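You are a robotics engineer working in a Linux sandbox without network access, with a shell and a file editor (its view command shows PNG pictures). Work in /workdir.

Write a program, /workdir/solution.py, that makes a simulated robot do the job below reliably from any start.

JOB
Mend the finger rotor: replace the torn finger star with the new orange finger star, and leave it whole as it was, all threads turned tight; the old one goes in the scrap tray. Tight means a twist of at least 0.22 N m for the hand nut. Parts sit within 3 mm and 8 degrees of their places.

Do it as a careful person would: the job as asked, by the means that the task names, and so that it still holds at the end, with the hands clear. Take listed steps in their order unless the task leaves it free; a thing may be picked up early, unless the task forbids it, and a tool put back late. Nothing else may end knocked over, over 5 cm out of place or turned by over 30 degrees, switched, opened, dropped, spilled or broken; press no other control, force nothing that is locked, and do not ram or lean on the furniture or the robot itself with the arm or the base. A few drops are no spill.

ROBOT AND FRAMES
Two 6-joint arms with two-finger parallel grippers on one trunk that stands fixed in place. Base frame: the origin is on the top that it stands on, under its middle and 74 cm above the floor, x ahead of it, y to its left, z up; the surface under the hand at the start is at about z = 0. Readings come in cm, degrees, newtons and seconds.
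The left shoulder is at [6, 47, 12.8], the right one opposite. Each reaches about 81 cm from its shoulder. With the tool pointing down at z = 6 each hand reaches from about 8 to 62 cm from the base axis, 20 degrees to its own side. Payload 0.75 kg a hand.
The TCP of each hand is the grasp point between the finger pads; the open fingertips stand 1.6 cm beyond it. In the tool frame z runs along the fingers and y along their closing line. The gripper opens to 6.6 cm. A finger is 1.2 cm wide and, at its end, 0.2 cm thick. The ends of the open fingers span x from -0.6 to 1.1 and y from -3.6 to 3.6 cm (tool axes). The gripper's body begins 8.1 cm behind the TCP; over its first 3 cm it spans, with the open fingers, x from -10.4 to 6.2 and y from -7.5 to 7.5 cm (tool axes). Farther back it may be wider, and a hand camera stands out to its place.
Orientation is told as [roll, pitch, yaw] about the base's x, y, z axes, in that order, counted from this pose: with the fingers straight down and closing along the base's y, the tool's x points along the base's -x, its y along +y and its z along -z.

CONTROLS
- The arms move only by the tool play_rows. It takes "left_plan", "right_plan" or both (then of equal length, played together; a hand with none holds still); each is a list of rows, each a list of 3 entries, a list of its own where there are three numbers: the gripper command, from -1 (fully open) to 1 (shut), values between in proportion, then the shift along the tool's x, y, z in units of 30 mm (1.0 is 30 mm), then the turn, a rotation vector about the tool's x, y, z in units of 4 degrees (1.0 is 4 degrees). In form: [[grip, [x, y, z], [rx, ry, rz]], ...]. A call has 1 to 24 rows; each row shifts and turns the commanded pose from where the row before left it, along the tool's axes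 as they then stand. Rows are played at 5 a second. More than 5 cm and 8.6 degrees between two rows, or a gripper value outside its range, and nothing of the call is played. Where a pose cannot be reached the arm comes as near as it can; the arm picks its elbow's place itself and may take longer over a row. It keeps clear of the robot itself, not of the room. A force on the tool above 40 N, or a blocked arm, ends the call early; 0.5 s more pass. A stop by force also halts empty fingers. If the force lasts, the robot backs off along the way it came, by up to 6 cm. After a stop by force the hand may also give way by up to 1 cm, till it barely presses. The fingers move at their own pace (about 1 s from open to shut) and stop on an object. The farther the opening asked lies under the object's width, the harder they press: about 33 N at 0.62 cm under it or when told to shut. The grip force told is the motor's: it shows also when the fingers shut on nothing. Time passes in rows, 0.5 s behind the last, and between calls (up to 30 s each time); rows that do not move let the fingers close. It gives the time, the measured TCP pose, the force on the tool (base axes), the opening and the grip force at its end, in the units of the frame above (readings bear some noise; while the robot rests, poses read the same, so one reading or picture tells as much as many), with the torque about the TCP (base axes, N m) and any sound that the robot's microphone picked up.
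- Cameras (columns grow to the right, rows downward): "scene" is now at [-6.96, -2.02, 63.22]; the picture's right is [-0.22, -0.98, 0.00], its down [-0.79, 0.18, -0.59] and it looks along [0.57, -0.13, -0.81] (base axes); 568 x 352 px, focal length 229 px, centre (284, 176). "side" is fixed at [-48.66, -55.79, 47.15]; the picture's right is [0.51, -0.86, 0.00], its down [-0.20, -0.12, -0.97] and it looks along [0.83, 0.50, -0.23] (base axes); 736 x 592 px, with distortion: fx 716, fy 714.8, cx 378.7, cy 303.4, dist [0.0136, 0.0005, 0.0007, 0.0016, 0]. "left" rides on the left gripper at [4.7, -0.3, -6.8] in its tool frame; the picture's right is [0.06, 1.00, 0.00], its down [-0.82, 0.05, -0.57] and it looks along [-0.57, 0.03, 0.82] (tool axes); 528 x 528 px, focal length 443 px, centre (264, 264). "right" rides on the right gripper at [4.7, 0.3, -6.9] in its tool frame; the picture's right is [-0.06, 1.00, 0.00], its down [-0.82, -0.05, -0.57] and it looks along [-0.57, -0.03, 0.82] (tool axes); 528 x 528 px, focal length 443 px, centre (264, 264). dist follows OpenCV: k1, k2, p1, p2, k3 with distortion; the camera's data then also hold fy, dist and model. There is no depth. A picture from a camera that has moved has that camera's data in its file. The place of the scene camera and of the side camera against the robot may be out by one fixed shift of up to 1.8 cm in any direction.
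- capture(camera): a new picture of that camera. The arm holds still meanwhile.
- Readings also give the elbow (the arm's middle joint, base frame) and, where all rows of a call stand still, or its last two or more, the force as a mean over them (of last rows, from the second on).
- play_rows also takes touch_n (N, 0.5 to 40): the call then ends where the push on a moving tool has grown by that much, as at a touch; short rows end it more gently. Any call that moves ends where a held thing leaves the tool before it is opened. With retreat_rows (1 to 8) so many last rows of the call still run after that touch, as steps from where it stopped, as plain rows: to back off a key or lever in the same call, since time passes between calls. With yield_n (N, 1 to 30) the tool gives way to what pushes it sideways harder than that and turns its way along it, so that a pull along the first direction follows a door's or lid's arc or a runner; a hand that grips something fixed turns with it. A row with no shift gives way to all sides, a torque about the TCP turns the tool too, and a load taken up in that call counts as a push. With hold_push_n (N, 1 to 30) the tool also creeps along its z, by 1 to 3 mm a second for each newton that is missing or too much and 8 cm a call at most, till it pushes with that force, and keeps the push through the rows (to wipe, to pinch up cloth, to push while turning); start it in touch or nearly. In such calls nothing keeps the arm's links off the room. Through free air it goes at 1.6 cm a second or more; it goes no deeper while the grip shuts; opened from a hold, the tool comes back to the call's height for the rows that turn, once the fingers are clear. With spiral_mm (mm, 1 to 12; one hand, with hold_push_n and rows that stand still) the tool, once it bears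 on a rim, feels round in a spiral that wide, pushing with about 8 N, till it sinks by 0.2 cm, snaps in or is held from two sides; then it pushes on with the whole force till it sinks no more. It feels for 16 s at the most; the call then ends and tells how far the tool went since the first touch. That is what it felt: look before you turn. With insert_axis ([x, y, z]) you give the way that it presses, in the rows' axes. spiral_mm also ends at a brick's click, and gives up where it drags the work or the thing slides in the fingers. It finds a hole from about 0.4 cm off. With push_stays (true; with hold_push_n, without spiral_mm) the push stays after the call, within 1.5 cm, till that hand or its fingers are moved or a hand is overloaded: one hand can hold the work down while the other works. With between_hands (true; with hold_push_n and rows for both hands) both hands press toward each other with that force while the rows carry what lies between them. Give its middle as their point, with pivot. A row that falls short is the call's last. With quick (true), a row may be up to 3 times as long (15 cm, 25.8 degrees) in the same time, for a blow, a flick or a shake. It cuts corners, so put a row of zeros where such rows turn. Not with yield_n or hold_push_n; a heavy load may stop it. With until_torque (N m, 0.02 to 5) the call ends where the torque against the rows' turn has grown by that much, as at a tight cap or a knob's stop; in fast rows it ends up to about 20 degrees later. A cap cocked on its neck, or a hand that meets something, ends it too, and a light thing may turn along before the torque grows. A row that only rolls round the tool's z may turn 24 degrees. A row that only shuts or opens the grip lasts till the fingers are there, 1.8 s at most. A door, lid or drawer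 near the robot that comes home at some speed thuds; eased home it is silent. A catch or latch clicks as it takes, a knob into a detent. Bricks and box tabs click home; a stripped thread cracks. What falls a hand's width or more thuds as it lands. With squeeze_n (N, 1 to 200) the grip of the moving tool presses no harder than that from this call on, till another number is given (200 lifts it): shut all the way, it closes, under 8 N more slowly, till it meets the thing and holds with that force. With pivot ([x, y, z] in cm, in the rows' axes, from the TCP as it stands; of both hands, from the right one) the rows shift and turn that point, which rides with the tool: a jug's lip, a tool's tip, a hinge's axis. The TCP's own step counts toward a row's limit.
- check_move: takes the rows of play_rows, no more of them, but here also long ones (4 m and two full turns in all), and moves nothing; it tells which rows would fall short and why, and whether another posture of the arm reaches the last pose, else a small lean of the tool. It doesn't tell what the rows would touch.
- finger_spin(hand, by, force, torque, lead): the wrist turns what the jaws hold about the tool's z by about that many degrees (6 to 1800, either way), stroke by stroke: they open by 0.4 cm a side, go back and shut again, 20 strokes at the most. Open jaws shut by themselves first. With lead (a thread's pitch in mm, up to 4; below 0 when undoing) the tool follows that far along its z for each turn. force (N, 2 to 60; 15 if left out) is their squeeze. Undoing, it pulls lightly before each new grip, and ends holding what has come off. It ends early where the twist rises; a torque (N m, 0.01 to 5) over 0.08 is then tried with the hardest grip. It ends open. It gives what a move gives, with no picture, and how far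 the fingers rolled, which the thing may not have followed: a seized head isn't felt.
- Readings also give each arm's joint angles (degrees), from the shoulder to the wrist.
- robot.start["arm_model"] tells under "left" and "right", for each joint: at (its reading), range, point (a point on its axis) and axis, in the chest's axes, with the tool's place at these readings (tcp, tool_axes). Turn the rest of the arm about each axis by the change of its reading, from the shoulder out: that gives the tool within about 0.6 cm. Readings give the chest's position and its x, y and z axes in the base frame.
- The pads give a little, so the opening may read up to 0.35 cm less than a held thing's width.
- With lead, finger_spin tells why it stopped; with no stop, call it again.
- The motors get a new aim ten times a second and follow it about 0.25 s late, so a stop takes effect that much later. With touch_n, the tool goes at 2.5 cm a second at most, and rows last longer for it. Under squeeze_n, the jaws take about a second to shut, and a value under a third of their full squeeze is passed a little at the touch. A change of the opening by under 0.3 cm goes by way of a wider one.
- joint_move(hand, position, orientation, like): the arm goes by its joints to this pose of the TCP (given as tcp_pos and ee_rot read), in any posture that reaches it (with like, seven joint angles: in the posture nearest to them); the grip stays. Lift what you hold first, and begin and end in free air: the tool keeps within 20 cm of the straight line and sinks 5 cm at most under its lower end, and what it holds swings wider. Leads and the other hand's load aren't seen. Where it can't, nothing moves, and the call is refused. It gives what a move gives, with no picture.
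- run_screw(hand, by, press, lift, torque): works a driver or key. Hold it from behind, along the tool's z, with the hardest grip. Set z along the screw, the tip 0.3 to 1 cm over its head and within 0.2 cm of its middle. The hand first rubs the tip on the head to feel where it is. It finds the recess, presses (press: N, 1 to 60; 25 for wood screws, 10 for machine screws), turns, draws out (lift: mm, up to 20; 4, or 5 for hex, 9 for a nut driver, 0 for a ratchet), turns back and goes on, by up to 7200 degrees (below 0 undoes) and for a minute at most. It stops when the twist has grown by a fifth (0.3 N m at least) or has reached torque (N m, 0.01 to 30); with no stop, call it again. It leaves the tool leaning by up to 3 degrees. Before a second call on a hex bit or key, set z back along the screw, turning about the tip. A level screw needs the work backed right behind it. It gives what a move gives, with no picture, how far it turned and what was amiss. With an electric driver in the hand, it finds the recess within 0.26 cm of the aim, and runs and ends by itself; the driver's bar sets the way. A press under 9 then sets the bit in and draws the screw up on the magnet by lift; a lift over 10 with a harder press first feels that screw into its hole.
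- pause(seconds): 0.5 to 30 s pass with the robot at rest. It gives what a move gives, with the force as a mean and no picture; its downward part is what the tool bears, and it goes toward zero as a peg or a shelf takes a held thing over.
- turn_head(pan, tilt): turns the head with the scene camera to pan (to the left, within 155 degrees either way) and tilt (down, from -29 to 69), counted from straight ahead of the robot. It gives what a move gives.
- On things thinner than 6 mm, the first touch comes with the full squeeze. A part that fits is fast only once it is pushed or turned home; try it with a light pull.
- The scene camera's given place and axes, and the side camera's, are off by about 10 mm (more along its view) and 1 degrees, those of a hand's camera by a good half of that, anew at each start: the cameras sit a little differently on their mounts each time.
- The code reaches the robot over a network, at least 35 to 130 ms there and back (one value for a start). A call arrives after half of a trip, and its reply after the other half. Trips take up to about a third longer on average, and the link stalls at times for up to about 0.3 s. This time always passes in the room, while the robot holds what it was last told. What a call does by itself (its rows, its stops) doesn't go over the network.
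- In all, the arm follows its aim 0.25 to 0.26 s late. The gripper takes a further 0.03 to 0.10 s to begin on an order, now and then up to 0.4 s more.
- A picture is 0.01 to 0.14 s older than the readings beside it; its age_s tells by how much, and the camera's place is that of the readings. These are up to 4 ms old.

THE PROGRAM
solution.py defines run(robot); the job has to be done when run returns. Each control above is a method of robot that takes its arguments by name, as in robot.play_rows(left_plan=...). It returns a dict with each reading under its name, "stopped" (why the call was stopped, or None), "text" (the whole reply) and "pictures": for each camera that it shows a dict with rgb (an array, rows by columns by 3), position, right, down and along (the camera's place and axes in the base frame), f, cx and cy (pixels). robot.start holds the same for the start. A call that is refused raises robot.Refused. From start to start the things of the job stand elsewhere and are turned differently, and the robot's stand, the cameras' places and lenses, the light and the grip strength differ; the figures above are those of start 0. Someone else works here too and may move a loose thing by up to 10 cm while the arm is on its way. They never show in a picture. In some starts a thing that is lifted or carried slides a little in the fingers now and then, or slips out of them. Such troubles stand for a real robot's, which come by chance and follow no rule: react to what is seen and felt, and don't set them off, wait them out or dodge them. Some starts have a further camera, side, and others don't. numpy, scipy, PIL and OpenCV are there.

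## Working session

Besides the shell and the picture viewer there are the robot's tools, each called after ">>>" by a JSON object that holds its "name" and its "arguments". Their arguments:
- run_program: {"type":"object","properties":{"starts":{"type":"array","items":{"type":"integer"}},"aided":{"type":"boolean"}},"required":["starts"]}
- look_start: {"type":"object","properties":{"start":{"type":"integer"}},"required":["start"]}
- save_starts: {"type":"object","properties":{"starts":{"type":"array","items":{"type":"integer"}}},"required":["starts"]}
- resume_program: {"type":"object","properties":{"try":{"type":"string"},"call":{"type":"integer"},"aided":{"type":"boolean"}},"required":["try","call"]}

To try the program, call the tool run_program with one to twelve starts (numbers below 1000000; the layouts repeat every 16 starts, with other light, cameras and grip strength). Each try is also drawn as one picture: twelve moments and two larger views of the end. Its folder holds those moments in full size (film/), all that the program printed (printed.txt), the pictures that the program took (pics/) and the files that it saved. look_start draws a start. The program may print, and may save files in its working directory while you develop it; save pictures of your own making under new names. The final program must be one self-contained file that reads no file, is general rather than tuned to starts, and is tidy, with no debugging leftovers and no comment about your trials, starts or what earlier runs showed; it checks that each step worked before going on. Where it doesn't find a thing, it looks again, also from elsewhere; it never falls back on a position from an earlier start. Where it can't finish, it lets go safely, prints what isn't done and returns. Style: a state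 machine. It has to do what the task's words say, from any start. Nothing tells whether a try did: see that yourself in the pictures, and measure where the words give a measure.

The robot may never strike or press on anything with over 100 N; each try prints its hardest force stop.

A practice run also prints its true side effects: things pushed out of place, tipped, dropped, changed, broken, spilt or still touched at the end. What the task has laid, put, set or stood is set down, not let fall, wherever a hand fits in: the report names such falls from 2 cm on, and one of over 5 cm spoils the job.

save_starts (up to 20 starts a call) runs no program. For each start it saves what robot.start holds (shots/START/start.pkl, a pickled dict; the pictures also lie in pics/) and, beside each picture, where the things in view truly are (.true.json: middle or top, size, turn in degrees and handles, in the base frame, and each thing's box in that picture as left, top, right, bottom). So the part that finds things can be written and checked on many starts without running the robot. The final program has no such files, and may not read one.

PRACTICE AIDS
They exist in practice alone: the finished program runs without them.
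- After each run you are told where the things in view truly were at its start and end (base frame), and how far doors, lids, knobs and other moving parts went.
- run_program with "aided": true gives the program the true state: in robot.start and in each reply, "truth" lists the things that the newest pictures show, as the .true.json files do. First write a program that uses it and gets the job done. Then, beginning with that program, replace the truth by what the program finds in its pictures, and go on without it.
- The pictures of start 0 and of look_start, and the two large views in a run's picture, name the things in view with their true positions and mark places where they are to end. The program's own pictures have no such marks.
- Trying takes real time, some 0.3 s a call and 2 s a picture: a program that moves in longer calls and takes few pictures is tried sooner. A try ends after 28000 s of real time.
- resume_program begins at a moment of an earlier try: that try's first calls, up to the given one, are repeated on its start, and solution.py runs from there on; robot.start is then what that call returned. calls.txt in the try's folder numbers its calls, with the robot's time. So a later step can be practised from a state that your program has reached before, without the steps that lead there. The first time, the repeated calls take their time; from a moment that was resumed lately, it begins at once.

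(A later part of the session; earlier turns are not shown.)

```bash
cd /workdir && ls -la . src dev runs && cat src/p1_geom.py src/p2_shapes.py
```

```text
.:
total 72
drwxr-xr-x  9 agent agent  4096 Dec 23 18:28 .
drwxr-xr-x 22 root  root   4096 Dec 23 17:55 ..
drwxr-xr-x  2 agent agent  4096 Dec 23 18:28 dev
drwxr-xr-x  2 agent agent  4096 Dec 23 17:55 pics
drwxr-xr-x  8 agent agent  4096 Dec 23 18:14 runs
drwxr-xr-x 18 agent agent  4096 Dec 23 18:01 shots
-rw-r--r--  1 agent agent 36251 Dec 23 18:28 solution.py
drwxr-xr-x  2 agent agent  4096 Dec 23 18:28 src
drwxr-xr-x  3 agent agent  4096 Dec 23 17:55 start0
drwxr-xr-x  2 agent agent  4096 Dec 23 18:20 v

dev:
total 80
drwxr-xr-x 2 agent agent  4096 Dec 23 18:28 .
drwxr-xr-x 9 agent agent  4096 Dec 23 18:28 ..
-rw-r--r-- 1 agent agent  1712 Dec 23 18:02 base.py
-rw-r--r-- 1 agent agent  2795 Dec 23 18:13 bundle.py
-rw-r--r-- 1 agent agent   575 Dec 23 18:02 e1.py
-rw-r--r-- 1 agent agent  1448 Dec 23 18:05 e2.py
-rw-r--r-- 1 agent agent  1851 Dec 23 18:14 e3.py
-rw-r--r-- 1 agent agent  2519 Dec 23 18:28 e4.py
-rw-r--r-- 1 agent agent  1744 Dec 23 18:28 harness.py
-rw-r--r-- 1 agent agent  1503 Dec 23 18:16 kin.py
-rw-r--r-- 1 agent agent   682 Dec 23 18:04 mont.py
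-rw-r--r-- 1 agent agent   962 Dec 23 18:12 t1.py
-rw-r--r-- 1 agent agent   659 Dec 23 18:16 t2.py
-rw-r--r-- 1 agent agent  1152 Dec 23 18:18 t3.py
-rw-r--r-- 1 agent agent  1131 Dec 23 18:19 t4.py
-rw-r--r-- 1 agent agent  1691 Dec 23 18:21 t5.py
-rw-r--r-- 1 agent agent  3730 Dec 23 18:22 t6.py
-rw-r--r-- 1 agent agent 11341 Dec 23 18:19 vis0.py

runs:
total 32
drwxr-xr-x 8 agent agent 4096 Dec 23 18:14 .
drwxr-xr-x 9 agent agent 4096 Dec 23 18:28 ..
drwxr-xr-x 4 agent agent 4096 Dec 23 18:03 002_start0
drwxr-xr-x 4 agent agent 4096 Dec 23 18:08 003_start0
drwxr-xr-x 4 agent agent 4096 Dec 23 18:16 004_start1
drwxr-xr-x 4 agent agent 4096 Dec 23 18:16 004_start12
drwxr-xr-x 4 agent agent 4096 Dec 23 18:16 004_start3
drwxr-xr-x 4 agent agent 4096 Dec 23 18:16 004_start7

src:
total 48
drwxr-xr-x 2 agent agent  4096 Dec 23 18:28 .
drwxr-xr-x 9 agent agent  4096 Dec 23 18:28 ..
-rw-r--r-- 1 agent agent  2217 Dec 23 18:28 p1_geom.py
-rw-r--r-- 1 agent agent  8727 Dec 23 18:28 p2_shapes.py
-rw-r--r-- 1 agent agent  9617 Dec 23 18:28 p3_vision.py
-rw-r--r-- 1 agent agent 11427 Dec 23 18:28 p4_arm.py
"""Mend the finger rotor: swap its torn finger star for the new orange one.

Lengths are in cm; angles are in radians unless a name or call says degrees.
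Poses are 4 x 4 matrices in the base frame. A part's own frame has its origin
in the middle of its underside, z up its bore and x toward a corner of its hub.
"""
from collections import namedtuple

import cv2
import numpy as np
from scipy.optimize import least_squares
from scipy.spatial.transform import Rotation

# ---------------------------------------------------------------- geometry

DEG = np.pi / 180
UP = np.array([0.0, 0.0, 1.0])
TOOL_DOWN = np.diag([-1.0, 1.0, -1.0])


def pose(p=(0, 0, 0), R=None):
    T = np.eye(4)
    T[:3, 3] = p
    if R is not None:
        T[:3, :3] = R
    return T


def inv(T):
    return pose(-T[:3, :3].T @ T[:3, 3], T[:3, :3].T)


def apply(T, X):
    return np.asarray(X, float) @ T[:3, :3].T + T[:3, 3]


def unit(v):
    return v / np.maximum(np.linalg.norm(v, axis=-1, keepdims=True), 1e-9)


def turn(rotvec):
    return Rotation.from_rotvec(rotvec).as_matrix()


def upright(p, yaw=0.0):
    return pose(p, turn(yaw * UP))


def yaw_of(T):
    return np.arctan2(-T[0, 1], T[1, 1])


def tilt_of(T):
    return np.arccos(np.clip(T[2, 2], -1, 1))


def shifted(T, d):
    return pose(d) @ T


def at_height(T, z):
    return shifted(T, (0, 0, z - T[2, 3]))


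def twist(x, pivot=np.zeros(3)):
    """The motion that shifts the pivot by x[:3] and turns about it by x[3:]."""
    R = turn(x[3:])
    return pose(pivot + x[:3] - R @ pivot, R)


def difference(A, B):
    """Shift and rotation vector that take pose B to pose A."""
    return np.r_[A[:3, 3] - B[:3, 3], Rotation.from_matrix(A[:3, :3] @ B[:3, :3].T).as_rotvec()]


def spread(flat, height, tilt_deg, yaw_deg):
    """Standard deviations for the six freedoms of a pose."""
    return np.array([flat, flat, height, tilt_deg * DEG, tilt_deg * DEG, yaw_deg * DEG])


def wrap(angle, period=2 * np.pi):
    return (angle + period / 2) % period - period / 2


def heading(angle):
    return np.array([np.cos(angle), np.sin(angle), 0.0])


def apart(A, B):
    """Distance between two poses, seen from above."""
    return np.linalg.norm(A[:2, 3] - B[:2, 3])


# ------------------------------------------------------------------ shapes
# A shape tells its outline as seen from an eye (points, their tangents, the way
# out of the body, the tint inside) and which points it hides from that eye.

ANY, GREEN, WARM, BLUE, RED, DARK, PALE = range(7)


def hexagon(across_flats):
    return circle(across_flats / np.sqrt(3), 6)


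def circle(radius, n=48, lobe=0.0):
    a = np.arange(n) * 2 * np.pi / n
    return (radius + lobe * np.cos(6 * a))[:, None] * np.c_[np.cos(a), np.sin(a)]


def rectangle(a, b):
    return np.array([[a, b], [-a, b], [-a, -b], [a, -b]]) / 2


def behind_solid(normals, offsets, eye, points):
    """Whether the sight lines to the points pass through a convex solid."""
    along = (points - eye) @ normals.T
    along[np.abs(along) < 1e-9] = 1e-9
    t = (offsets - normals @ eye) / along
    enter = np.where(along < 0, t, 0).max(1).clip(min=0)
    return enter < np.where(along > 0, t, 1).min(1).clip(max=1)


class Outline:
    """Collects outline samples."""

    def __init__(self):
        self.rows = []

    def add(self, points, tangent, out, tint):
        self.rows.append((points, np.broadcast_to(tangent, points.shape),
                          np.broadcast_to(out, points.shape), np.full(len(points), tint)))

    def arrays(self):
        return [np.concatenate(column) for column in zip(*self.rows)]


class Rod:
    """One tapered finger of a star."""
    ROOT, TIP, HEIGHT = 1.8, 7.5, 0.625

    def __init__(self, angle, tint, length=TIP):
        self.way, self.tint, self.length = heading(angle), tint, length

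    def spine(self, r):
        return self.HEIGHT * UP + np.multiply.outer(r, self.way)

    def radius(self, r):
        return np.interp(r, [self.ROOT, self.TIP], [0.532, 0.364])

    def edges(self, eye):
        found = Outline()
        r = np.arange(self.ROOT + 0.6, self.length - 0.3, 0.31)
        end = self.spine(self.length)
        side = unit(np.cross(self.way, end - eye))
        for s in (side, -side):
            found.add(self.spine(r) + np.outer(self.radius(r), s), self.way, s, self.tint)
        if self.length == self.TIP:
            sight = unit(end - eye)
            out = unit(self.way - (self.way @ sight) * sight)
            across = np.cross(self.way, side)
            across *= np.sign(across @ out)
            tip = max(end + 0.285 * across, end - 0.2 * self.way + 0.364 * across, key=lambda p: p @ out)
            found.add(np.tile(tip, (3, 1)), side, out, self.tint)
        return found.arrays()

    def hides(self, eye, points):
        sight, origin = unit(points - eye), eye - self.HEIGHT * UP
        b = sight @ self.way
        r = (origin @ self.way - b * (sight @ origin)) / np.maximum(1 - b * b, 1e-6)
        r = r.clip(self.ROOT, self.length - 0.2)
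        nearest = self.spine(r) - eye
        t = (nearest * sight).sum(1)
        gap = np.linalg.norm(nearest - t[:, None] * sight, axis=1)
        return (gap < self.radius(r) + 0.1) & (t < np.linalg.norm(points - eye, axis=1) - 0.1)


class Prism:
    """A polygon drawn out along z; one of many corners counts as round."""

    def __init__(self, corners, low, high, tint, bore=None, crease=False, centre=(0, 0)):
        self.corners, self.low, self.high = corners + centre, low, high
        self.tint, self.bore, self.crease = tint, bore, crease
        hull = corners if len(corners) <= 8 else circle(np.linalg.norm(corners, axis=1).mean(), 16)
        normals = self.normals(hull)
        self.planes = np.vstack([self.lifted(normals, 0), UP, -UP])
        self.offsets = np.r_[(normals * (hull + centre)).sum(1), high, -low] - 0.02

    @staticmethod
    def normals(corners):
        side = np.roll(corners, -1, 0) - corners
        return unit(np.c_[side[:, 1], -side[:, 0]])

    @staticmethod
    def lifted(flat, z):
        return np.c_[flat, np.full(len(flat), z)]

    @classmethod
    def rim(cls, corners):
        """Samples round a polygon, with their outward normals."""
        normals = cls.normals(corners)
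        if len(corners) > 8:
            return corners, unit(normals + np.roll(normals, 1, 0))
        side = np.roll(corners, -1, 0) - corners
        counts = np.clip(np.linalg.norm(side, axis=1) / 0.3, 2, 20).astype(int)
        k = np.repeat(np.arange(len(corners)), counts)
        u = np.concatenate([np.linspace(0.15, 0.85, n) for n in counts])
        return corners[k] + u[:, None] * side[k], normals[k]

    def edges(self, eye):
        found = Outline()

        def add_rim(p, n, z, rise, tint):
            found.add(self.lifted(p, z), np.cross(UP, self.lifted(n, 0)), self.lifted(n, rise), tint)

        p, n = self.rim(self.corners)
        front = ((eye[:2] - p) * n).sum(1) > 0
        for z, rise in ((self.high, 1), (self.low, -1)):
            face_seen = (eye[2] - z) * rise > 0
            add_rim(p[front != face_seen], n[front != face_seen], z, rise, self.tint)
            if face_seen and self.crease:
                add_rim(p[front], n[front], z, 0, ANY)
            if face_seen and self.bore is not None:
                add_rim(*self.rim(self.bore), z, 0, ANY)
        facing = ((eye[:2] - self.corners) * self.normals(self.corners)).sum(1) > 0
        heights = np.linspace(self.low + 0.2, self.high - 0.2, max(2, int((self.high - self.low) / 0.4)))
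        for corner in self.corners[facing != np.roll(facing, 1)]:
            found.add(np.c_[np.tile(corner, (len(heights), 1)), heights], UP,
                      np.r_[corner - self.corners.mean(0), 0], self.tint)
        return found.arrays()

    def hides(self, eye, points):
        return behind_solid(self.planes, self.offsets, eye, points)


class Jaw:
    """One wedge-shaped finger of a gripper, in the tool frame."""
    TIP, FAR, NEAR, THICK = 1.6, -0.2, 0.794, 0.174
    FAR_SLOPE, NEAR_SLOPE, INNER_SLOPE, OUTER_SLOPE = 0.361, 0.197, 0.1, 0.448

    def __init__(self, side, opening):
        self.side, self.half = side, opening / 2 - 0.005

    def edges(self, eye):
        s, found = self.side, Outline()
        far = np.array([self.FAR, s * self.half, self.TIP])
        outer = np.array([self.NEAR, s * (self.half + self.THICK), self.TIP])
        for start, run, out, n in (
                (far, np.array([self.NEAR - self.FAR, 0, 0]), [0, -s, 1.0], 12),
                (far, 5 * np.array([-self.FAR_SLOPE, s * self.INNER_SLOPE, -1]), [-1.0, -s, 0], 25),
                (outer, 2.5 * np.array([self.NEAR_SLOPE, s * self.OUTER_SLOPE, -1]), [1.0, s, 0], 25)):
            found.add(start + np.outer(np.linspace(0.1, 0.9, n), run), unit(run), out, DARK)
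        return found.arrays()

    def hides(self, eye, points):
        s = self.side
        normals = np.array([[0, 0, 1], [-1, 0, self.FAR_SLOPE], [1, 0, self.NEAR_SLOPE],
                            [0, -s, -self.INNER_SLOPE], [0, s, self.OUTER_SLOPE]])
        offsets = normals[:, 2] * self.TIP + [0, -self.FAR, self.NEAR, -self.half, self.half + self.THICK]
        return behind_solid(normals, offsets + 0.08, eye, points)


def jaws(opening):
    return [Jaw(-1, opening), Jaw(1, opening)]


def star(tint, first_deg, length=Rod.TIP):
    fingers = [Rod((first_deg + 60 * k) * DEG, tint, length) for k in range(6)]
    return [Prism(hexagon(3.6), 0, 2.4, tint, hexagon(1.7))] + fingers


# height, radius: its size; width: between the jaws; pinch: height of the fingertips on it;
# hexed: whether it has six sides to be gripped by
Kind = namedtuple("Kind", "shapes tint height radius width pinch hexed")
KINDS = {
    "hand nut": Kind([Prism(circle(1.98, 72, 0.132), 0.69, 2.19, DARK, circle(0.63, 16)),
                      Prism(circle(1.28, 24), 0, 0.69, ANY)], DARK, 2.3, 2.1, 3.75, 0.95, True),
    "pressure ring": Kind([Prism(circle(2.4), 0, 1.0, ANY, circle(1.0, 24), crease=True)],
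                          PALE, 1.0, 2.4, 4.8, 0.3, False),
    "green star": Kind(star(GREEN, 0), GREEN, 2.4, 7.5, 3.6, 1.3, True),
    "spacer": Kind([Prism(circle(1.91), 0, 1.6, PALE, circle(1.0, 24))], PALE, 1.6, 1.9, 3.8, 0.6, False),
    "torn star": Kind(star(WARM, 30), WARM, 2.4, 7.5, 3.6, 1.4, True),
    "new star": Kind(star(WARM, 30), WARM, 2.4, 7.5, 3.6, 1.4, True),
}

# The height of each part's underside on the rotor.
SEATS = {"torn star": 11.0, "new star": 11.0, "spacer": 13.4, "green star": 15.0,
         "pressure ring": 17.4, "hand nut": 18.4}
HEX_TOP, STUD_TOP = 18.0, 20.0

PLATE = [Prism(rectangle(9.9, 13.84), 0, 1.18, BLUE)] + [
    Prism(hexagon(1.18), 1.18, 1.75, ANY, centre=(x, y)) for x in (-3.6, 3.6) for y in (-5.5, 5.5)]
ROTOR_FOOT = [(PLATE, pose())] + [(KINDS[name].shapes, pose((0, 0, z))) for name, z in (
    ("new star", 3.0), ("spacer", 5.4), ("green star", 7.0), ("spacer", 9.4))]
```

```bash
cd /workdir && cat src/p3_vision.py
```

```text
# ------------------------------------------------------------------ vision
# An item is a list of shapes with a pose; a model is a list of items.

Fit = namedtuple("Fit", "pose quality count covariance")


class Picture:
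    """A white-balanced picture with a tint for each pixel, and the camera's pose."""

    def __init__(self, shot, camera=None):
        self.f, self.centre = shot["f"], np.array([shot["cx"], shot["cy"]]) - 0.5
        self.camera = self.told_pose(shot) if camera is None else camera
        rgb = shot["rgb"].astype(np.float32)
        some = rgb[::4, ::4].reshape(-1, 3)
        top = some.max(1)
        grey = some[(top > 50) & (top < 245) & (top - some.min(1) < 0.25 * top)]
        white = np.median(grey, 0) if len(grey) > 100 else np.float32(140)
        self.rgb = cv2.GaussianBlur(rgb / white, (0, 0), 0.7)
        self.hue, saturation, value = cv2.split(cv2.cvtColor(self.rgb, cv2.COLOR_RGB2HSV))
        chroma = saturation * value
        vivid = (saturation > 0.4) & (chroma >= 0.12)
        self.tint = np.zeros(value.shape, np.uint8)
        self.tint[(saturation < 0.3) & (value >= 0.5)] = PALE
        self.tint[(value < 0.5) & (chroma < 0.12)] = DARK
        for tint, low, high in ((RED, -1, 11), (WARM, 11, 42), (GREEN, 95, 165), (BLUE, 190, 240), (RED, 345, 361)):
            self.tint[vivid & (self.hue >= low) & (self.hue < high)] = tint
        self.size = np.array(value.shape[::-1])

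    @staticmethod
    def told_pose(shot):
        axes = np.array([shot["right"], shot["down"], shot["along"]]).T
        return pose(shot["position"], Rotation.from_matrix(axes).as_matrix())

    @property
    def eye(self):
        return self.camera[:3, 3]

    def project(self, points):
        local = apply(inv(self.camera), points)
        return local[..., :2] / np.maximum(local[..., 2:], 0.5) * self.f + self.centre

    def ground(self, pixels, z):
        """Where the sight lines through the pixels meet the height z."""
        flat = (np.asarray(pixels, float) - self.centre) / self.f
        sight = np.concatenate([flat, np.ones_like(flat[..., :1])], -1) @ self.camera[:3, :3].T
        return self.eye + sight * ((z - self.eye[2]) / np.minimum(sight[..., 2:], -1e-3))

    def within(self, pixels, margin=0):
        return ((pixels >= margin) & (pixels <= self.size - 1 - margin)).all(-1)

    def lookup(self, image, pixels):
        """An image's values at the pixels, zero outside."""
        at = np.rint(pixels).clip(0, self.size - 1).astype(int)
        return image[at[..., 1], at[..., 0]] * self.within(pixels)

    def mask(self, tint, blur):
        return cv2.GaussianBlur((self.tint == tint).astype(np.float32), (0, 0), blur)

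    def directions(self, points, tangents, outs):
        """Pixels of outline samples, with their unit tangents and outward normals."""
        pixels = self.project(points)
        tangent = unit(self.project(points + 0.01 * tangents) - pixels)
        normal = np.c_[tangent[:, 1], -tangent[:, 0]]
        normal *= np.sign(((self.project(points + 0.01 * outs) - pixels) * normal).sum(1))[:, None]
        return pixels, tangent, normal

    def nearest_edges(self, pixels, tangent, normal, tints, reach):
        """For each sample the offset of the likeliest edge along its normal, and a weight."""
        steps = np.arange(-reach - 3, reach + 4.0)
        grid = (pixels[:, None] + steps[:, None] * normal[:, None]).astype(np.float32)
        aside = tangent[:, None].astype(np.float32)
        profile = sum(cv2.remap(self.rgb, grid + k * aside, None, cv2.INTER_LINEAR,
                                borderMode=cv2.BORDER_REPLICATE) for k in (-1, 0, 1)) / 3
        seen = cv2.remap(self.tint, grid, None, cv2.INTER_NEAREST, borderMode=cv2.BORDER_REPLICATE)
        slope = np.linalg.norm(profile[:, 2:] - profile[:, :-2], axis=2)
        before, here, after = slope[:, 1:-3], slope[:, 2:-2], slope[:, 3:-1]
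        wanted = tints[:, None]
        suits = np.where(wanted == ANY, 0.6, (seen[:, :-6] == wanted) * np.where(seen[:, 6:] == wanted, 0.25, 1))
        score = ((here >= before) & (here >= after) & (here > 0.04)) * suits * np.minimum(here, 0.35)
        score *= np.exp(-0.5 * (steps[3:-3] / reach) ** 2)
        best = np.arange(len(pixels)), score.argmax(1)
        a, b, c = before[best], here[best], after[best]
        offset = steps[best[1] + 3] + (0.5 * (a - c) / np.minimum(a - 2 * b + c, -1e-6)).clip(-1, 1)
        return offset, np.clip(score[best] / 0.2, 0, 1)


def placed(model, T):
    return [(shapes, T @ where) for shapes, where in model]


def hidden(model, eye, points):
    covered = np.zeros(len(points), bool)
    for shapes, T in model:
        local_eye, local = apply(inv(T), eye), apply(inv(T), points)
        for shape in shapes:
            covered |= shape.hides(local_eye, local)
    return covered


def outline(model, eye, blockers=()):
    """The outline samples of a model that neither it nor the blockers hide."""
    singles = [([shape], T) for shapes, T in model for shape in shapes]
    found, owners = Outline(), []
    for k, ((shape,), T) in enumerate(singles):
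        points, tangents, outs, tints = shape.edges(apply(inv(T), eye))
        found.rows.append((apply(T, points), tangents @ T[:3, :3].T, outs @ T[:3, :3].T, tints))
        owners += [k] * len(points)
    columns, owners = found.arrays(), np.array(owners)
    covered = hidden(blockers, eye, columns[0])
    for k, single in enumerate(singles):
        covered |= hidden([single], eye, columns[0]) & (owners != k)
    return [column[~covered] for column in columns]


def fit(picture, model, T, sigma, reaches=(8, 5, 3, 2, 2), blockers=(), height=0.0):
    """Refine the model's pose T on the picture's edges.

    sigma says how far the pose may be off, about the point so high on the model's axis.
    The quality is the share of the visible outline that lies on edges.
    """
    pivot, prior, x = apply(T, height * UP), np.diag(1 / np.square(sigma)), np.zeros(6)
    for reach in reaches:
        points, tangents, outs, tints = outline(placed(model, twist(x, pivot) @ T), picture.eye, blockers)
        pixels, tangent, normal = picture.directions(points, tangents, outs)
        local = apply(inv(picture.camera), points)
        keep = picture.within(pixels, 4) & (local[:, 2] > 2)
        if keep.sum() < 10:
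            return Fit(T, 0.0, 0, np.linalg.inv(prior))
        points, local, normal = points[keep], local[keep], normal[keep]
        offset, weight = picture.nearest_edges(pixels[keep], tangent[keep], normal, tints[keep], reach)
        pull = np.c_[normal, -(normal * local[:, :2]).sum(1) / local[:, 2]] * picture.f / local[:, 2:]
        pull = pull @ picture.camera[:3, :3].T
        J, step = np.c_[pull, np.cross(points - pivot - x[:3], pull)], np.zeros(6)
        for scale in (reach, reach / 2, max(0.6, reach / 4), max(0.6, reach / 4)):
            w = weight / (1 + ((offset - J @ step) / scale) ** 2) ** 2 / 1.5 ** 2
            information = J.T @ (J * w[:, None]) + prior
            step = np.linalg.solve(information, J.T @ (w * offset) - prior @ x)
        x = np.r_[x[:3] + step[:3], Rotation.from_matrix(turn(step[3:]) @ turn(x[3:])).as_rotvec()]
    good = (weight > 0.1) & (np.abs(offset - J @ step) < 1.2)
    return Fit(twist(x, pivot) @ T, good.mean(), int(good.sum()), np.linalg.inv(information))


def grid(*axes):
    return np.stack(np.meshgrid(*axes, indexing="ij"), -1).reshape(-1, len(axes))


def span(half, step):
    return np.arange(-half, half + step / 2, step)


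def colour_probes(model):
    """Points in the coloured bodies of a model, with their tints."""
    points, tints = [], []
    for shapes, T in model:
        for shape in shapes:
            if isinstance(shape, Rod):
                inside = shape.spine(np.linspace(2.5, shape.length - 0.2, 7))
            elif shape.tint == BLUE:
                inside = shape.lifted(0.93 * shape.rim(shape.corners)[0][::2], shape.high)
            else:
                continue
            points.append(apply(T, inside))
            tints += [shape.tint] * len(inside)
    return np.vstack(points), np.array(tints)


def sweep(picture, model, T, shifts, yaws, blur):
    """The shift and turn of the model that puts most of it on its colours, with that share."""
    points, tints = colour_probes(model)
    masks = {tint: picture.mask(tint, blur) for tint in set(tints)}
    best = (-1.0, T)
    for yaw in yaws:
        turned = T @ upright((0, 0, 0), yaw)
        pixels = picture.project(apply(turned, points) + shifts[:, None])
        score = sum(picture.lookup(mask, pixels[:, tints == tint]).sum(1) for tint, mask in masks.items())
        if score.max() / len(points) > best[0]:
            best = (score.max() / len(points), shifted(turned, shifts[score.argmax()]))
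    return best


def fit_mount(shot, told_mount, opening):
    """Where a hand camera truly sits in its tool frame, judged by the jaws in its picture."""
    picture, model = Picture(shot, told_mount), [(jaws(opening), pose())]
    points, tangents, outs, _ = outline(model, picture.eye)
    normal = picture.directions(points, tangents, outs)[2]
    shifts = grid(span(1.6, 0.1), span(1.6, 0.1), span(2.25, 0.25)) @ told_mount[:3, :3].T
    pixels, dark = picture.project(points[::2] + shifts[:, None]), picture.mask(DARK, 3)
    inner, outer = pixels - 5 * normal[::2], pixels + 5 * normal[::2]
    score = ((picture.lookup(dark, inner) - picture.lookup(dark, outer)) * picture.within(outer)).sum(1)
    return fit(picture, model, pose(shifts[score.argmax()]), spread(1, 1, 1, 1), (12, 8, 5, 3, 2, 2))
```

```bash
cd /workdir && cat src/p4_arm.py dev/e4.py dev/harness.py
```

```text
# -------------------------------------------------------------------- arms

class Trouble(Exception):
    """A step did not work."""


class Chain:
    """The kinematics of one arm, as the robot's own model gives them."""

    def __init__(self, start, side):
        model = start["arm_model"][side]
        self.moving = [k for k, (low, high) in enumerate(model["range"]) if high > low]
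        chest = pose(start["chest position"], Rotation.from_matrix(np.array(start["chest axes"]).T).as_matrix())
        self.rest = np.radians(model["at"])[self.moving]
        self.limits = np.radians(model["range"])[self.moving]
        self.points = apply(chest, model["point"])[self.moving]
        self.axes = unit(np.array(model["axis"])[self.moving]) @ chest[:3, :3].T
        self.tool = chest @ pose(model["tcp"], Rotation.from_matrix(np.array(model["tool_axes"]).T).as_matrix())
        self.shoulder = self.points[1]
        self.rest_angles = self.planar(self.tool)

    def forward(self, q):
        """The tool's pose and the Jacobian at the joint angles q."""
        T, points, axes = np.eye(4), [], []
        for point, axis, R in zip(self.points, self.axes, turn(self.axes * (q - self.rest)[:, None])):
            points.append(apply(T, point))
            axes.append(T[:3, :3] @ axis)
            T = T @ pose(point - R @ point, R)
        T = T @ self.tool
        return T, np.c_[np.cross(axes, T[:3, 3] - np.array(points)), axes].T

    def planar(self, T):
        """Joint angles for a tool that points about down, each up to a constant; None out of reach."""
        upper, fore, hand = (np.linalg.norm(b - a) for a, b in (
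            self.points[[1, 2]], self.points[[2, 4]], (self.points[4], self.tool[:3, 3])))
        wrist = T[:3, 3] - hand * T[:3, 2] - self.shoulder
        reach = np.linalg.norm(wrist)
        if reach > upper + fore - 0.3 or np.hypot(*wrist[:2]) < 12:
            return None
        bearing = np.arctan2(wrist[1], wrist[0])
        bend = np.arccos((reach ** 2 - upper ** 2 - fore ** 2) / (2 * upper * fore))
        lean = np.arccos(wrist[2] / reach) - np.arctan2(fore * np.sin(bend), upper + fore * np.cos(bend))
        pitch = np.arctan2(T[:3, 2] @ heading(bearing), T[2, 2]) % (2 * np.pi)
        return np.array([bearing * np.sign(self.axes[0, 2]), lean, bend, 0, pitch - lean - bend,
                         (yaw_of(T) - bearing) * np.sign(self.axes[5, 2])])

    def guess(self, T, margin=4 * DEG):
        """Joint angles near those of the pose; None where the arm cannot take it."""
        angles = self.planar(T)
        if angles is None:
            return None
        q = wrap(self.rest + angles - self.rest_angles)
        return q if ((q > self.limits[:, 0] + margin) & (q < self.limits[:, 1] - margin)).all() else None

    def solve(self, T, q):
        for _ in range(20):
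            now, J = self.forward(q)
            error = difference(T, now)
            if np.abs(error).max() < 1e-4:
                break
            step = np.linalg.solve(J.T @ J + 1e-6 * np.eye(6), J.T @ error)
            q = q + step * min(1, 0.3 / np.abs(step).max())
        return q


class Arm:
    """One arm, moved in true poses.

    The joints' zero errors and the camera's mount come from the calibration. Friction gives each
    joint a dead band; the place of the command within it is tracked and taken up ahead of a move.
    """
    DEAD_BAND = np.array([0.17, 1.1, 0.42, 0.2, 0.3, 0.33]) * DEG
    STIFFNESS = np.array([1.5, 1.6, 2.9, 0.25, 0.75, 0.12]) / DEG
    SAG = np.array([0, 1.2, 0.4, 0, 0, 0]) * DEG
    FULL_OPENING = 6.6

    def __init__(self, robot, side):
        self.robot, self.side, self.chain = robot, side, Chain(robot.start, side)
        self.zero_error, self.slack, self.grip = np.zeros(6), np.zeros(6), -1.0
        self.note(robot.start)
        self.told_mount = inv(self.chain.forward(self.q)[0]) @ Picture.told_pose(robot.start["pictures"][side])
        self.mount = self.told_mount
        self.home = self.tool

    def note(self, reply):
        """Take in the readings of a reply."""
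        side, self.reply = self.side, reply
        axes = Rotation.from_euler("xyz", reply[side + "_ee_rot"], degrees=True).as_matrix() @ TOOL_DOWN
        angles = np.radians(reply[side + "_joint angles"])[self.chain.moving]
        self.q = self.chain.solve(pose(reply[side + "_tcp_pos"], axes), angles)
        self.opening = reply[side + "_width"]

    def feel_slack(self):
        """Judge the commands' places in their dead bands by the motors' torques."""
        T, J = self.chain.forward(self.q)
        force, torque = (np.array(self.reply[self.side + name]) for name in ("_ft_force", "_ft_torque"))
        at_wrist = J[:3, :3] + np.cross(J[3:, :3].T, -20 * T[:3, 2]).T
        torques = np.r_[force @ at_wrist / 100, torque @ J[3:, 3:]]
        self.slack = np.clip(-torques / self.STIFFNESS, -self.DEAD_BAND, self.DEAD_BAND)

    @property
    def tool(self):
        return self.chain.forward(self.q + self.zero_error)[0]

    def reaches(self, T):
        return self.chain.guess(T) is not None

    def joints_for(self, T):
        q = self.chain.guess(T, margin=0)
        if q is None:
            raise Trouble(f"the {self.side} arm cannot reach {np.round(T[:3, 3], 1)}")
        return self.chain.solve(T, q) - self.zero_error

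    def look(self):
        shot = self.robot.capture(camera=self.side)["pictures"][self.side]
        return Picture(shot, self.tool @ self.mount)

    def call(self, control, **arguments):
        """A control that moves the command in ways of its own."""
        self.note(getattr(self.robot, control)(**arguments))
        self.feel_slack()
        return self.reply

    def still(self, rows):
        return [[self.grip, [0, 0, 0], [0, 0, 0]]] * rows

    def play(self, rows, **options):
        self.note(self.robot.play_rows(**{self.side + "_plan": rows}, **options))
        return self.reply["stopped"]

    def follow(self, path, rest=1, **options):
        """Drive the joints through a list of angles, one row each. Gives why it stopped early, if so."""
        while path:
            chunk, path = path[:22], path[22:]
            start, slack, last = self.q, self.slack, self.q
            commands = [self.chain.forward(start + slack - self.SAG)[0]]
            for q in chunk:
                slack = np.clip(slack + (q - last) * self.DEAD_BAND / (0.02 * DEG), -self.DEAD_BAND, self.DEAD_BAND)
                commands.append(self.chain.forward(q + slack - self.SAG)[0])
                last = q
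            steps = [difference(inv(a) @ b, pose()) for a, b in zip(commands, commands[1:])]
            rows = []
            for step in steps:
                n = int(np.ceil(max(np.linalg.norm(step[:3]) / 4.9, np.linalg.norm(step[3:]) / (8.4 * DEG), 1e-6)))
                rows += [[self.grip, (step[:3] / 3 / n).tolist(), (step[3:] / (4 * DEG) / n).tolist()]] * n
            rows += [] if path else self.still(rest)
            for k in range(0, len(rows), 24):
                if self.play(rows[k:k + 24], **options):
                    self.feel_slack()
                    return self.reply["stopped"]
            self.slack = np.clip(last + slack - self.q, -self.DEAD_BAND, self.DEAD_BAND)
        return None

    def line(self, T, step=3.5):
        """Joint angles along the straight way to the pose."""
        here, goal = self.tool, self.joints_for(T)
        distance = np.linalg.norm(T[:3, 3] - here[:3, 3])
        fine = [self.chain.forward(self.q + (goal - self.q) * u)[0] for u in np.linspace(0, 1, 5)]
        swing = sum(np.linalg.norm(difference(a, b)[3:]) for a, b in zip(fine, fine[1:]))
        n = int(np.ceil(max(distance / step, swing / (7.2 * DEG), 1e-6)))
        path = []
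        for u in np.arange(1, n + 1) / n:
            q = self.q + (goal - self.q) * u + self.zero_error
            on_line = pose(here[:3, 3] + (T[:3, 3] - here[:3, 3]) * u, self.chain.forward(q)[0][:3, :3])
            path.append(self.chain.solve(on_line, q) - self.zero_error)
        return path

    def move(self, T, step=3.5, **options):
        stopped = self.follow(self.line(T, step), **options)
        if stopped:
            raise Trouble(f"the {self.side} arm was stopped: {stopped}")

    def settle(self, T, tolerance, ahead=2.5, tries=8):
        """Creep up on the pose until the point so far ahead of the TCP is within the tolerance.

        Joints that have little to do are left at rest, and the others make up for them.
        """
        target = T @ pose(ahead * UP)
        for _ in range(tries):
            now, J = self.chain.forward(self.q + self.zero_error)
            error = difference(target, now @ pose(ahead * UP)) / tolerance
            if np.abs(error).max() <= 1:
                return True
            J[:3] += np.cross(J[3:].T, ahead * now[:3, 2]).T
            J /= tolerance[:, None]
            free, step = list(range(6)), np.linalg.solve(J, error)
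            for joint in (1, 2, 5, 0, 3, 4):
                fewer = [k for k in free if k != joint]
                trial = np.zeros(6)
                trial[fewer] = np.linalg.lstsq(J[:, fewer], error, rcond=None)[0] if fewer else []
                if np.abs(error - J @ trial).max() < 0.6:
                    free, step = fewer, trial
            stopped = self.follow([self.q + step])
            if stopped:
                raise Trouble(f"the {self.side} arm was stopped: {stopped}")
        return False

    def set_jaws(self, opening, **options):
        self.grip = float(np.clip(1 - 2 * opening / self.FULL_OPENING, -1, 1))
        self.play(self.still(1), **options)


class Calibration:
    """Joint zero errors, camera mounts and the rotor's pose, from pictures of the jaws and the rotor."""
    PRIOR = np.r_[np.array([1.2, 0.6, 0.6, 2.5, 2.0, 2.5]) * DEG, spread(0.7, 0.7, 0.4, 0.4)]

    def __init__(self, arms, rotor):
        self.arms, self.rough_rotor, self.rotor = arms, rotor, rotor
        self.x, self.sights = np.zeros(3 + 12 * len(arms)), []

    def unpack(self, x, arm):
        own = x[3 + 12 * self.arms.index(arm):][:12]
        rotor = self.rough_rotor @ upright((x[0], x[1], 0), x[2])
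        return rotor, own[:6], arm.told_mount @ twist(own[6:])

    def add(self, arm, picture, found, height=None):
        """Add a fit of the rotor (about the point so high on its axis), or of the jaws."""
        floor = spread(0.01, 0.01, 0.1, 0.1) if height is None else spread(0.03, 0.03, 0.08, 0.08)
        weight = np.linalg.inv(np.linalg.cholesky(found.covariance + np.diag(floor ** 2)))
        self.sights.append((arm, arm.q, inv(picture.camera) @ found.pose, height, weight))
        self.x = least_squares(self.misfit, self.x, loss="soft_l1", f_scale=3, max_nfev=12).x
        for each in self.arms:
            self.rotor, each.zero_error, each.mount = self.unpack(self.x, each)

    def misfit(self, x):
        rows = [x / np.r_[3, 3, 10 * DEG, np.tile(self.PRIOR, len(self.arms))]]
        for arm, q, seen, height, weight in self.sights:
            rotor, zero_error, mount = self.unpack(x, arm)
            if height is None:
                rows.append(weight @ difference(mount @ seen, pose()))
            else:
                camera, up = arm.chain.forward(q + zero_error)[0] @ mount, pose(height * UP)
                rows.append(weight @ difference(camera @ seen @ up, rotor @ up))
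        return np.concatenate(rows)


FINE = spread(0.04, 0.15, 0.5, 0.5)
def tool_down(p, yaw): return upright(p, yaw) @ pose(R=TOOL_DOWN)
def whole(names): return ROTOR_FOOT + [(KINDS[n].shapes, pose((0,0,SEATS[n]))) for n in names]
def calibrate(robot, arm, rough, stack):
    cal = Calibration([arm], rough)
    shot = robot.start['pictures'][arm.side]
    f = fit_mount(shot, arm.told_mount, arm.opening); cal.add(arm, Picture(shot, arm.told_mount), f)
    dbg('mount', f.quality, cal.x[9:12], cal.x[12:]/DEG)
    arm.move(tool_down(rough[:3,3]+[0,20,26],0))
    for k,(dist,z,yaw) in enumerate(((19,9,-90),(14,24,-90),(6,25.5,-150),(6,25.5,-60),(6,25.5,30))):
        T=tool_down(cal.rotor[:3,3]-dist*heading(yaw*DEG)+z*UP, yaw*DEG)
        if k==1: arm.move(at_height(arm.tool,24))
        arm.move(T, rest=2); pic=arm.look(); model=whole(stack); bl=[(jaws(arm.opening),arm.tool)]
        T=cal.rotor
        if k<2: T=sweep(pic,model,T,grid(span(3,.4),span(3,.4),[0]),span(8,4)*DEG,3)[1]
        f=fit(pic,model,T,spread(2,2,4,6),(20,14,10,7,5,3,2,2),bl,12)
        before=d6(f.pose,cal.rotor); cal.add(arm,pic,f,12)
        dbg('view',k,'q %.2f'%f.quality,f.count,before,'dq',arm.zero_error/DEG,'M',cal.x[9:12],cal.x[12:]/DEG,'rotor',p6(cal.rotor))
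    dbg('misfit',cal.misfit(cal.x)[15:].reshape(-1,6))
    return cal
def run(robot):
    L=Arm(robot,'left'); y0=[t for t in robot.start['truth'] if t['name']=='hand nut'][0]['centre'][1]
    stack=['torn star','spacer','green star','pressure ring','hand nut']
    cal=calibrate(robot,L,pose((23.5,y0,0)),stack); rotor=cal.rotor
    rng=np.random.default_rng(0)
    for k in range(6):
        T=tool_down(rotor[:3,3]+[0,0,24]+rng.normal(0,.25,3),0); n=len(_log); L.move(T); ok=L.settle(T,FINE); dbg('settle',ok,len(_log)-n,d6(L.tool,T))
    pic=L.look(); f=fit(pic,whole(stack),rotor,spread(.15,.15,.3,.3),blockers=[(jaws(L.opening),L.tool)],height=19)
    dbg('local',f.quality,d6(f.pose@pose(19*UP),rotor@pose(19*UP)))
    T=f.pose@tool_down((0,0,18.4+0.95+1.6),-60*DEG)
    L.move(shifted(T,(0,0,2.5))); L.settle(shifted(T,(0,0,2.5)),FINE); L.move(T,step=.7); L.settle(T,FINE); dbg('at nut',d6(L.tool,T)); L.look()
    L.set_jaws(0); dbg('shut',d6(L.tool,T)); L.look(); L.set_jaws(5.2)
    for k in range(6):
        r=L.call('finger_spin',hand='left',by=-360,force=25,lead=-2.0); dbg('spun',d6(L.tool,T)); pic=L.look()
        robot.capture(camera='side') if 'side' in robot.start['pictures'] else 0
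        dbg([t for t in r['truth'] if t['name']=='hand nut'])
        if L.opening<4.1: break


# ======================================================= development harness
import pickle, time, traceback, os
np.set_printoptions(precision=2, suppress=True, linewidth=200)
_log = []
_notes = open("notes.txt", "w")
def dbg(*a):
    print('[%d]' % (len(_log) - 1), *a, file=_notes, flush=True)
def d6(A, B):
    return difference(A, B) * [1, 1, 1, 1 / DEG, 1 / DEG, 1 / DEG]
def p6(T):
    return d6(T, pose())
class _Log:
    def __init__(s, robot):
        s.robot, s.start, s.Refused = robot, robot.start, robot.Refused
        _log.append(('start', {}, robot.start))
    def __getattr__(s, n):
        def f(**kw):
            r = getattr(s.robot, n)(**kw); _log.append((n, kw, r))
            side = kw.get('hand') or ('left' if 'left_plan' in kw else 'right' if 'right_plan' in kw else None)
            if side and n != 'check_move':
                extra = [l for l in r['text'].split('\n') if not l.startswith(('time', 'left_', 'right_', 'chest', 'head', 'left joints', 'right joints'))]
                dbg('   .', n, side[0], len(kw.get(side + '_plan', [])), {k: v for k, v in kw.items() if not k.endswith('_plan') and k != 'hand'} or '', 't', r['time'], r[side + '_tcp_pos'], r[side + '_ee_rot'],
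                    'F', r[side + '_ft_force'], 'T', r[side + '_ft_torque'], 'w', r[side + '_width'], r[side + '_grasp_force'], 'STOP ' + str(r['stopped']) if r['stopped'] else '', extra or '')
            return r
        return f
_run = run
def run(robot):
    t = time.time()
    try:
        _run(_Log(robot))
    except Exception:
        dbg(traceback.format_exc()); print(traceback.format_exc()[-600:])
    dbg('real %.0f s, cpu %.0f s' % (time.time() - t, time.process_time()))
    pickle.dump(_log, open('log.pkl', 'wb'))
```

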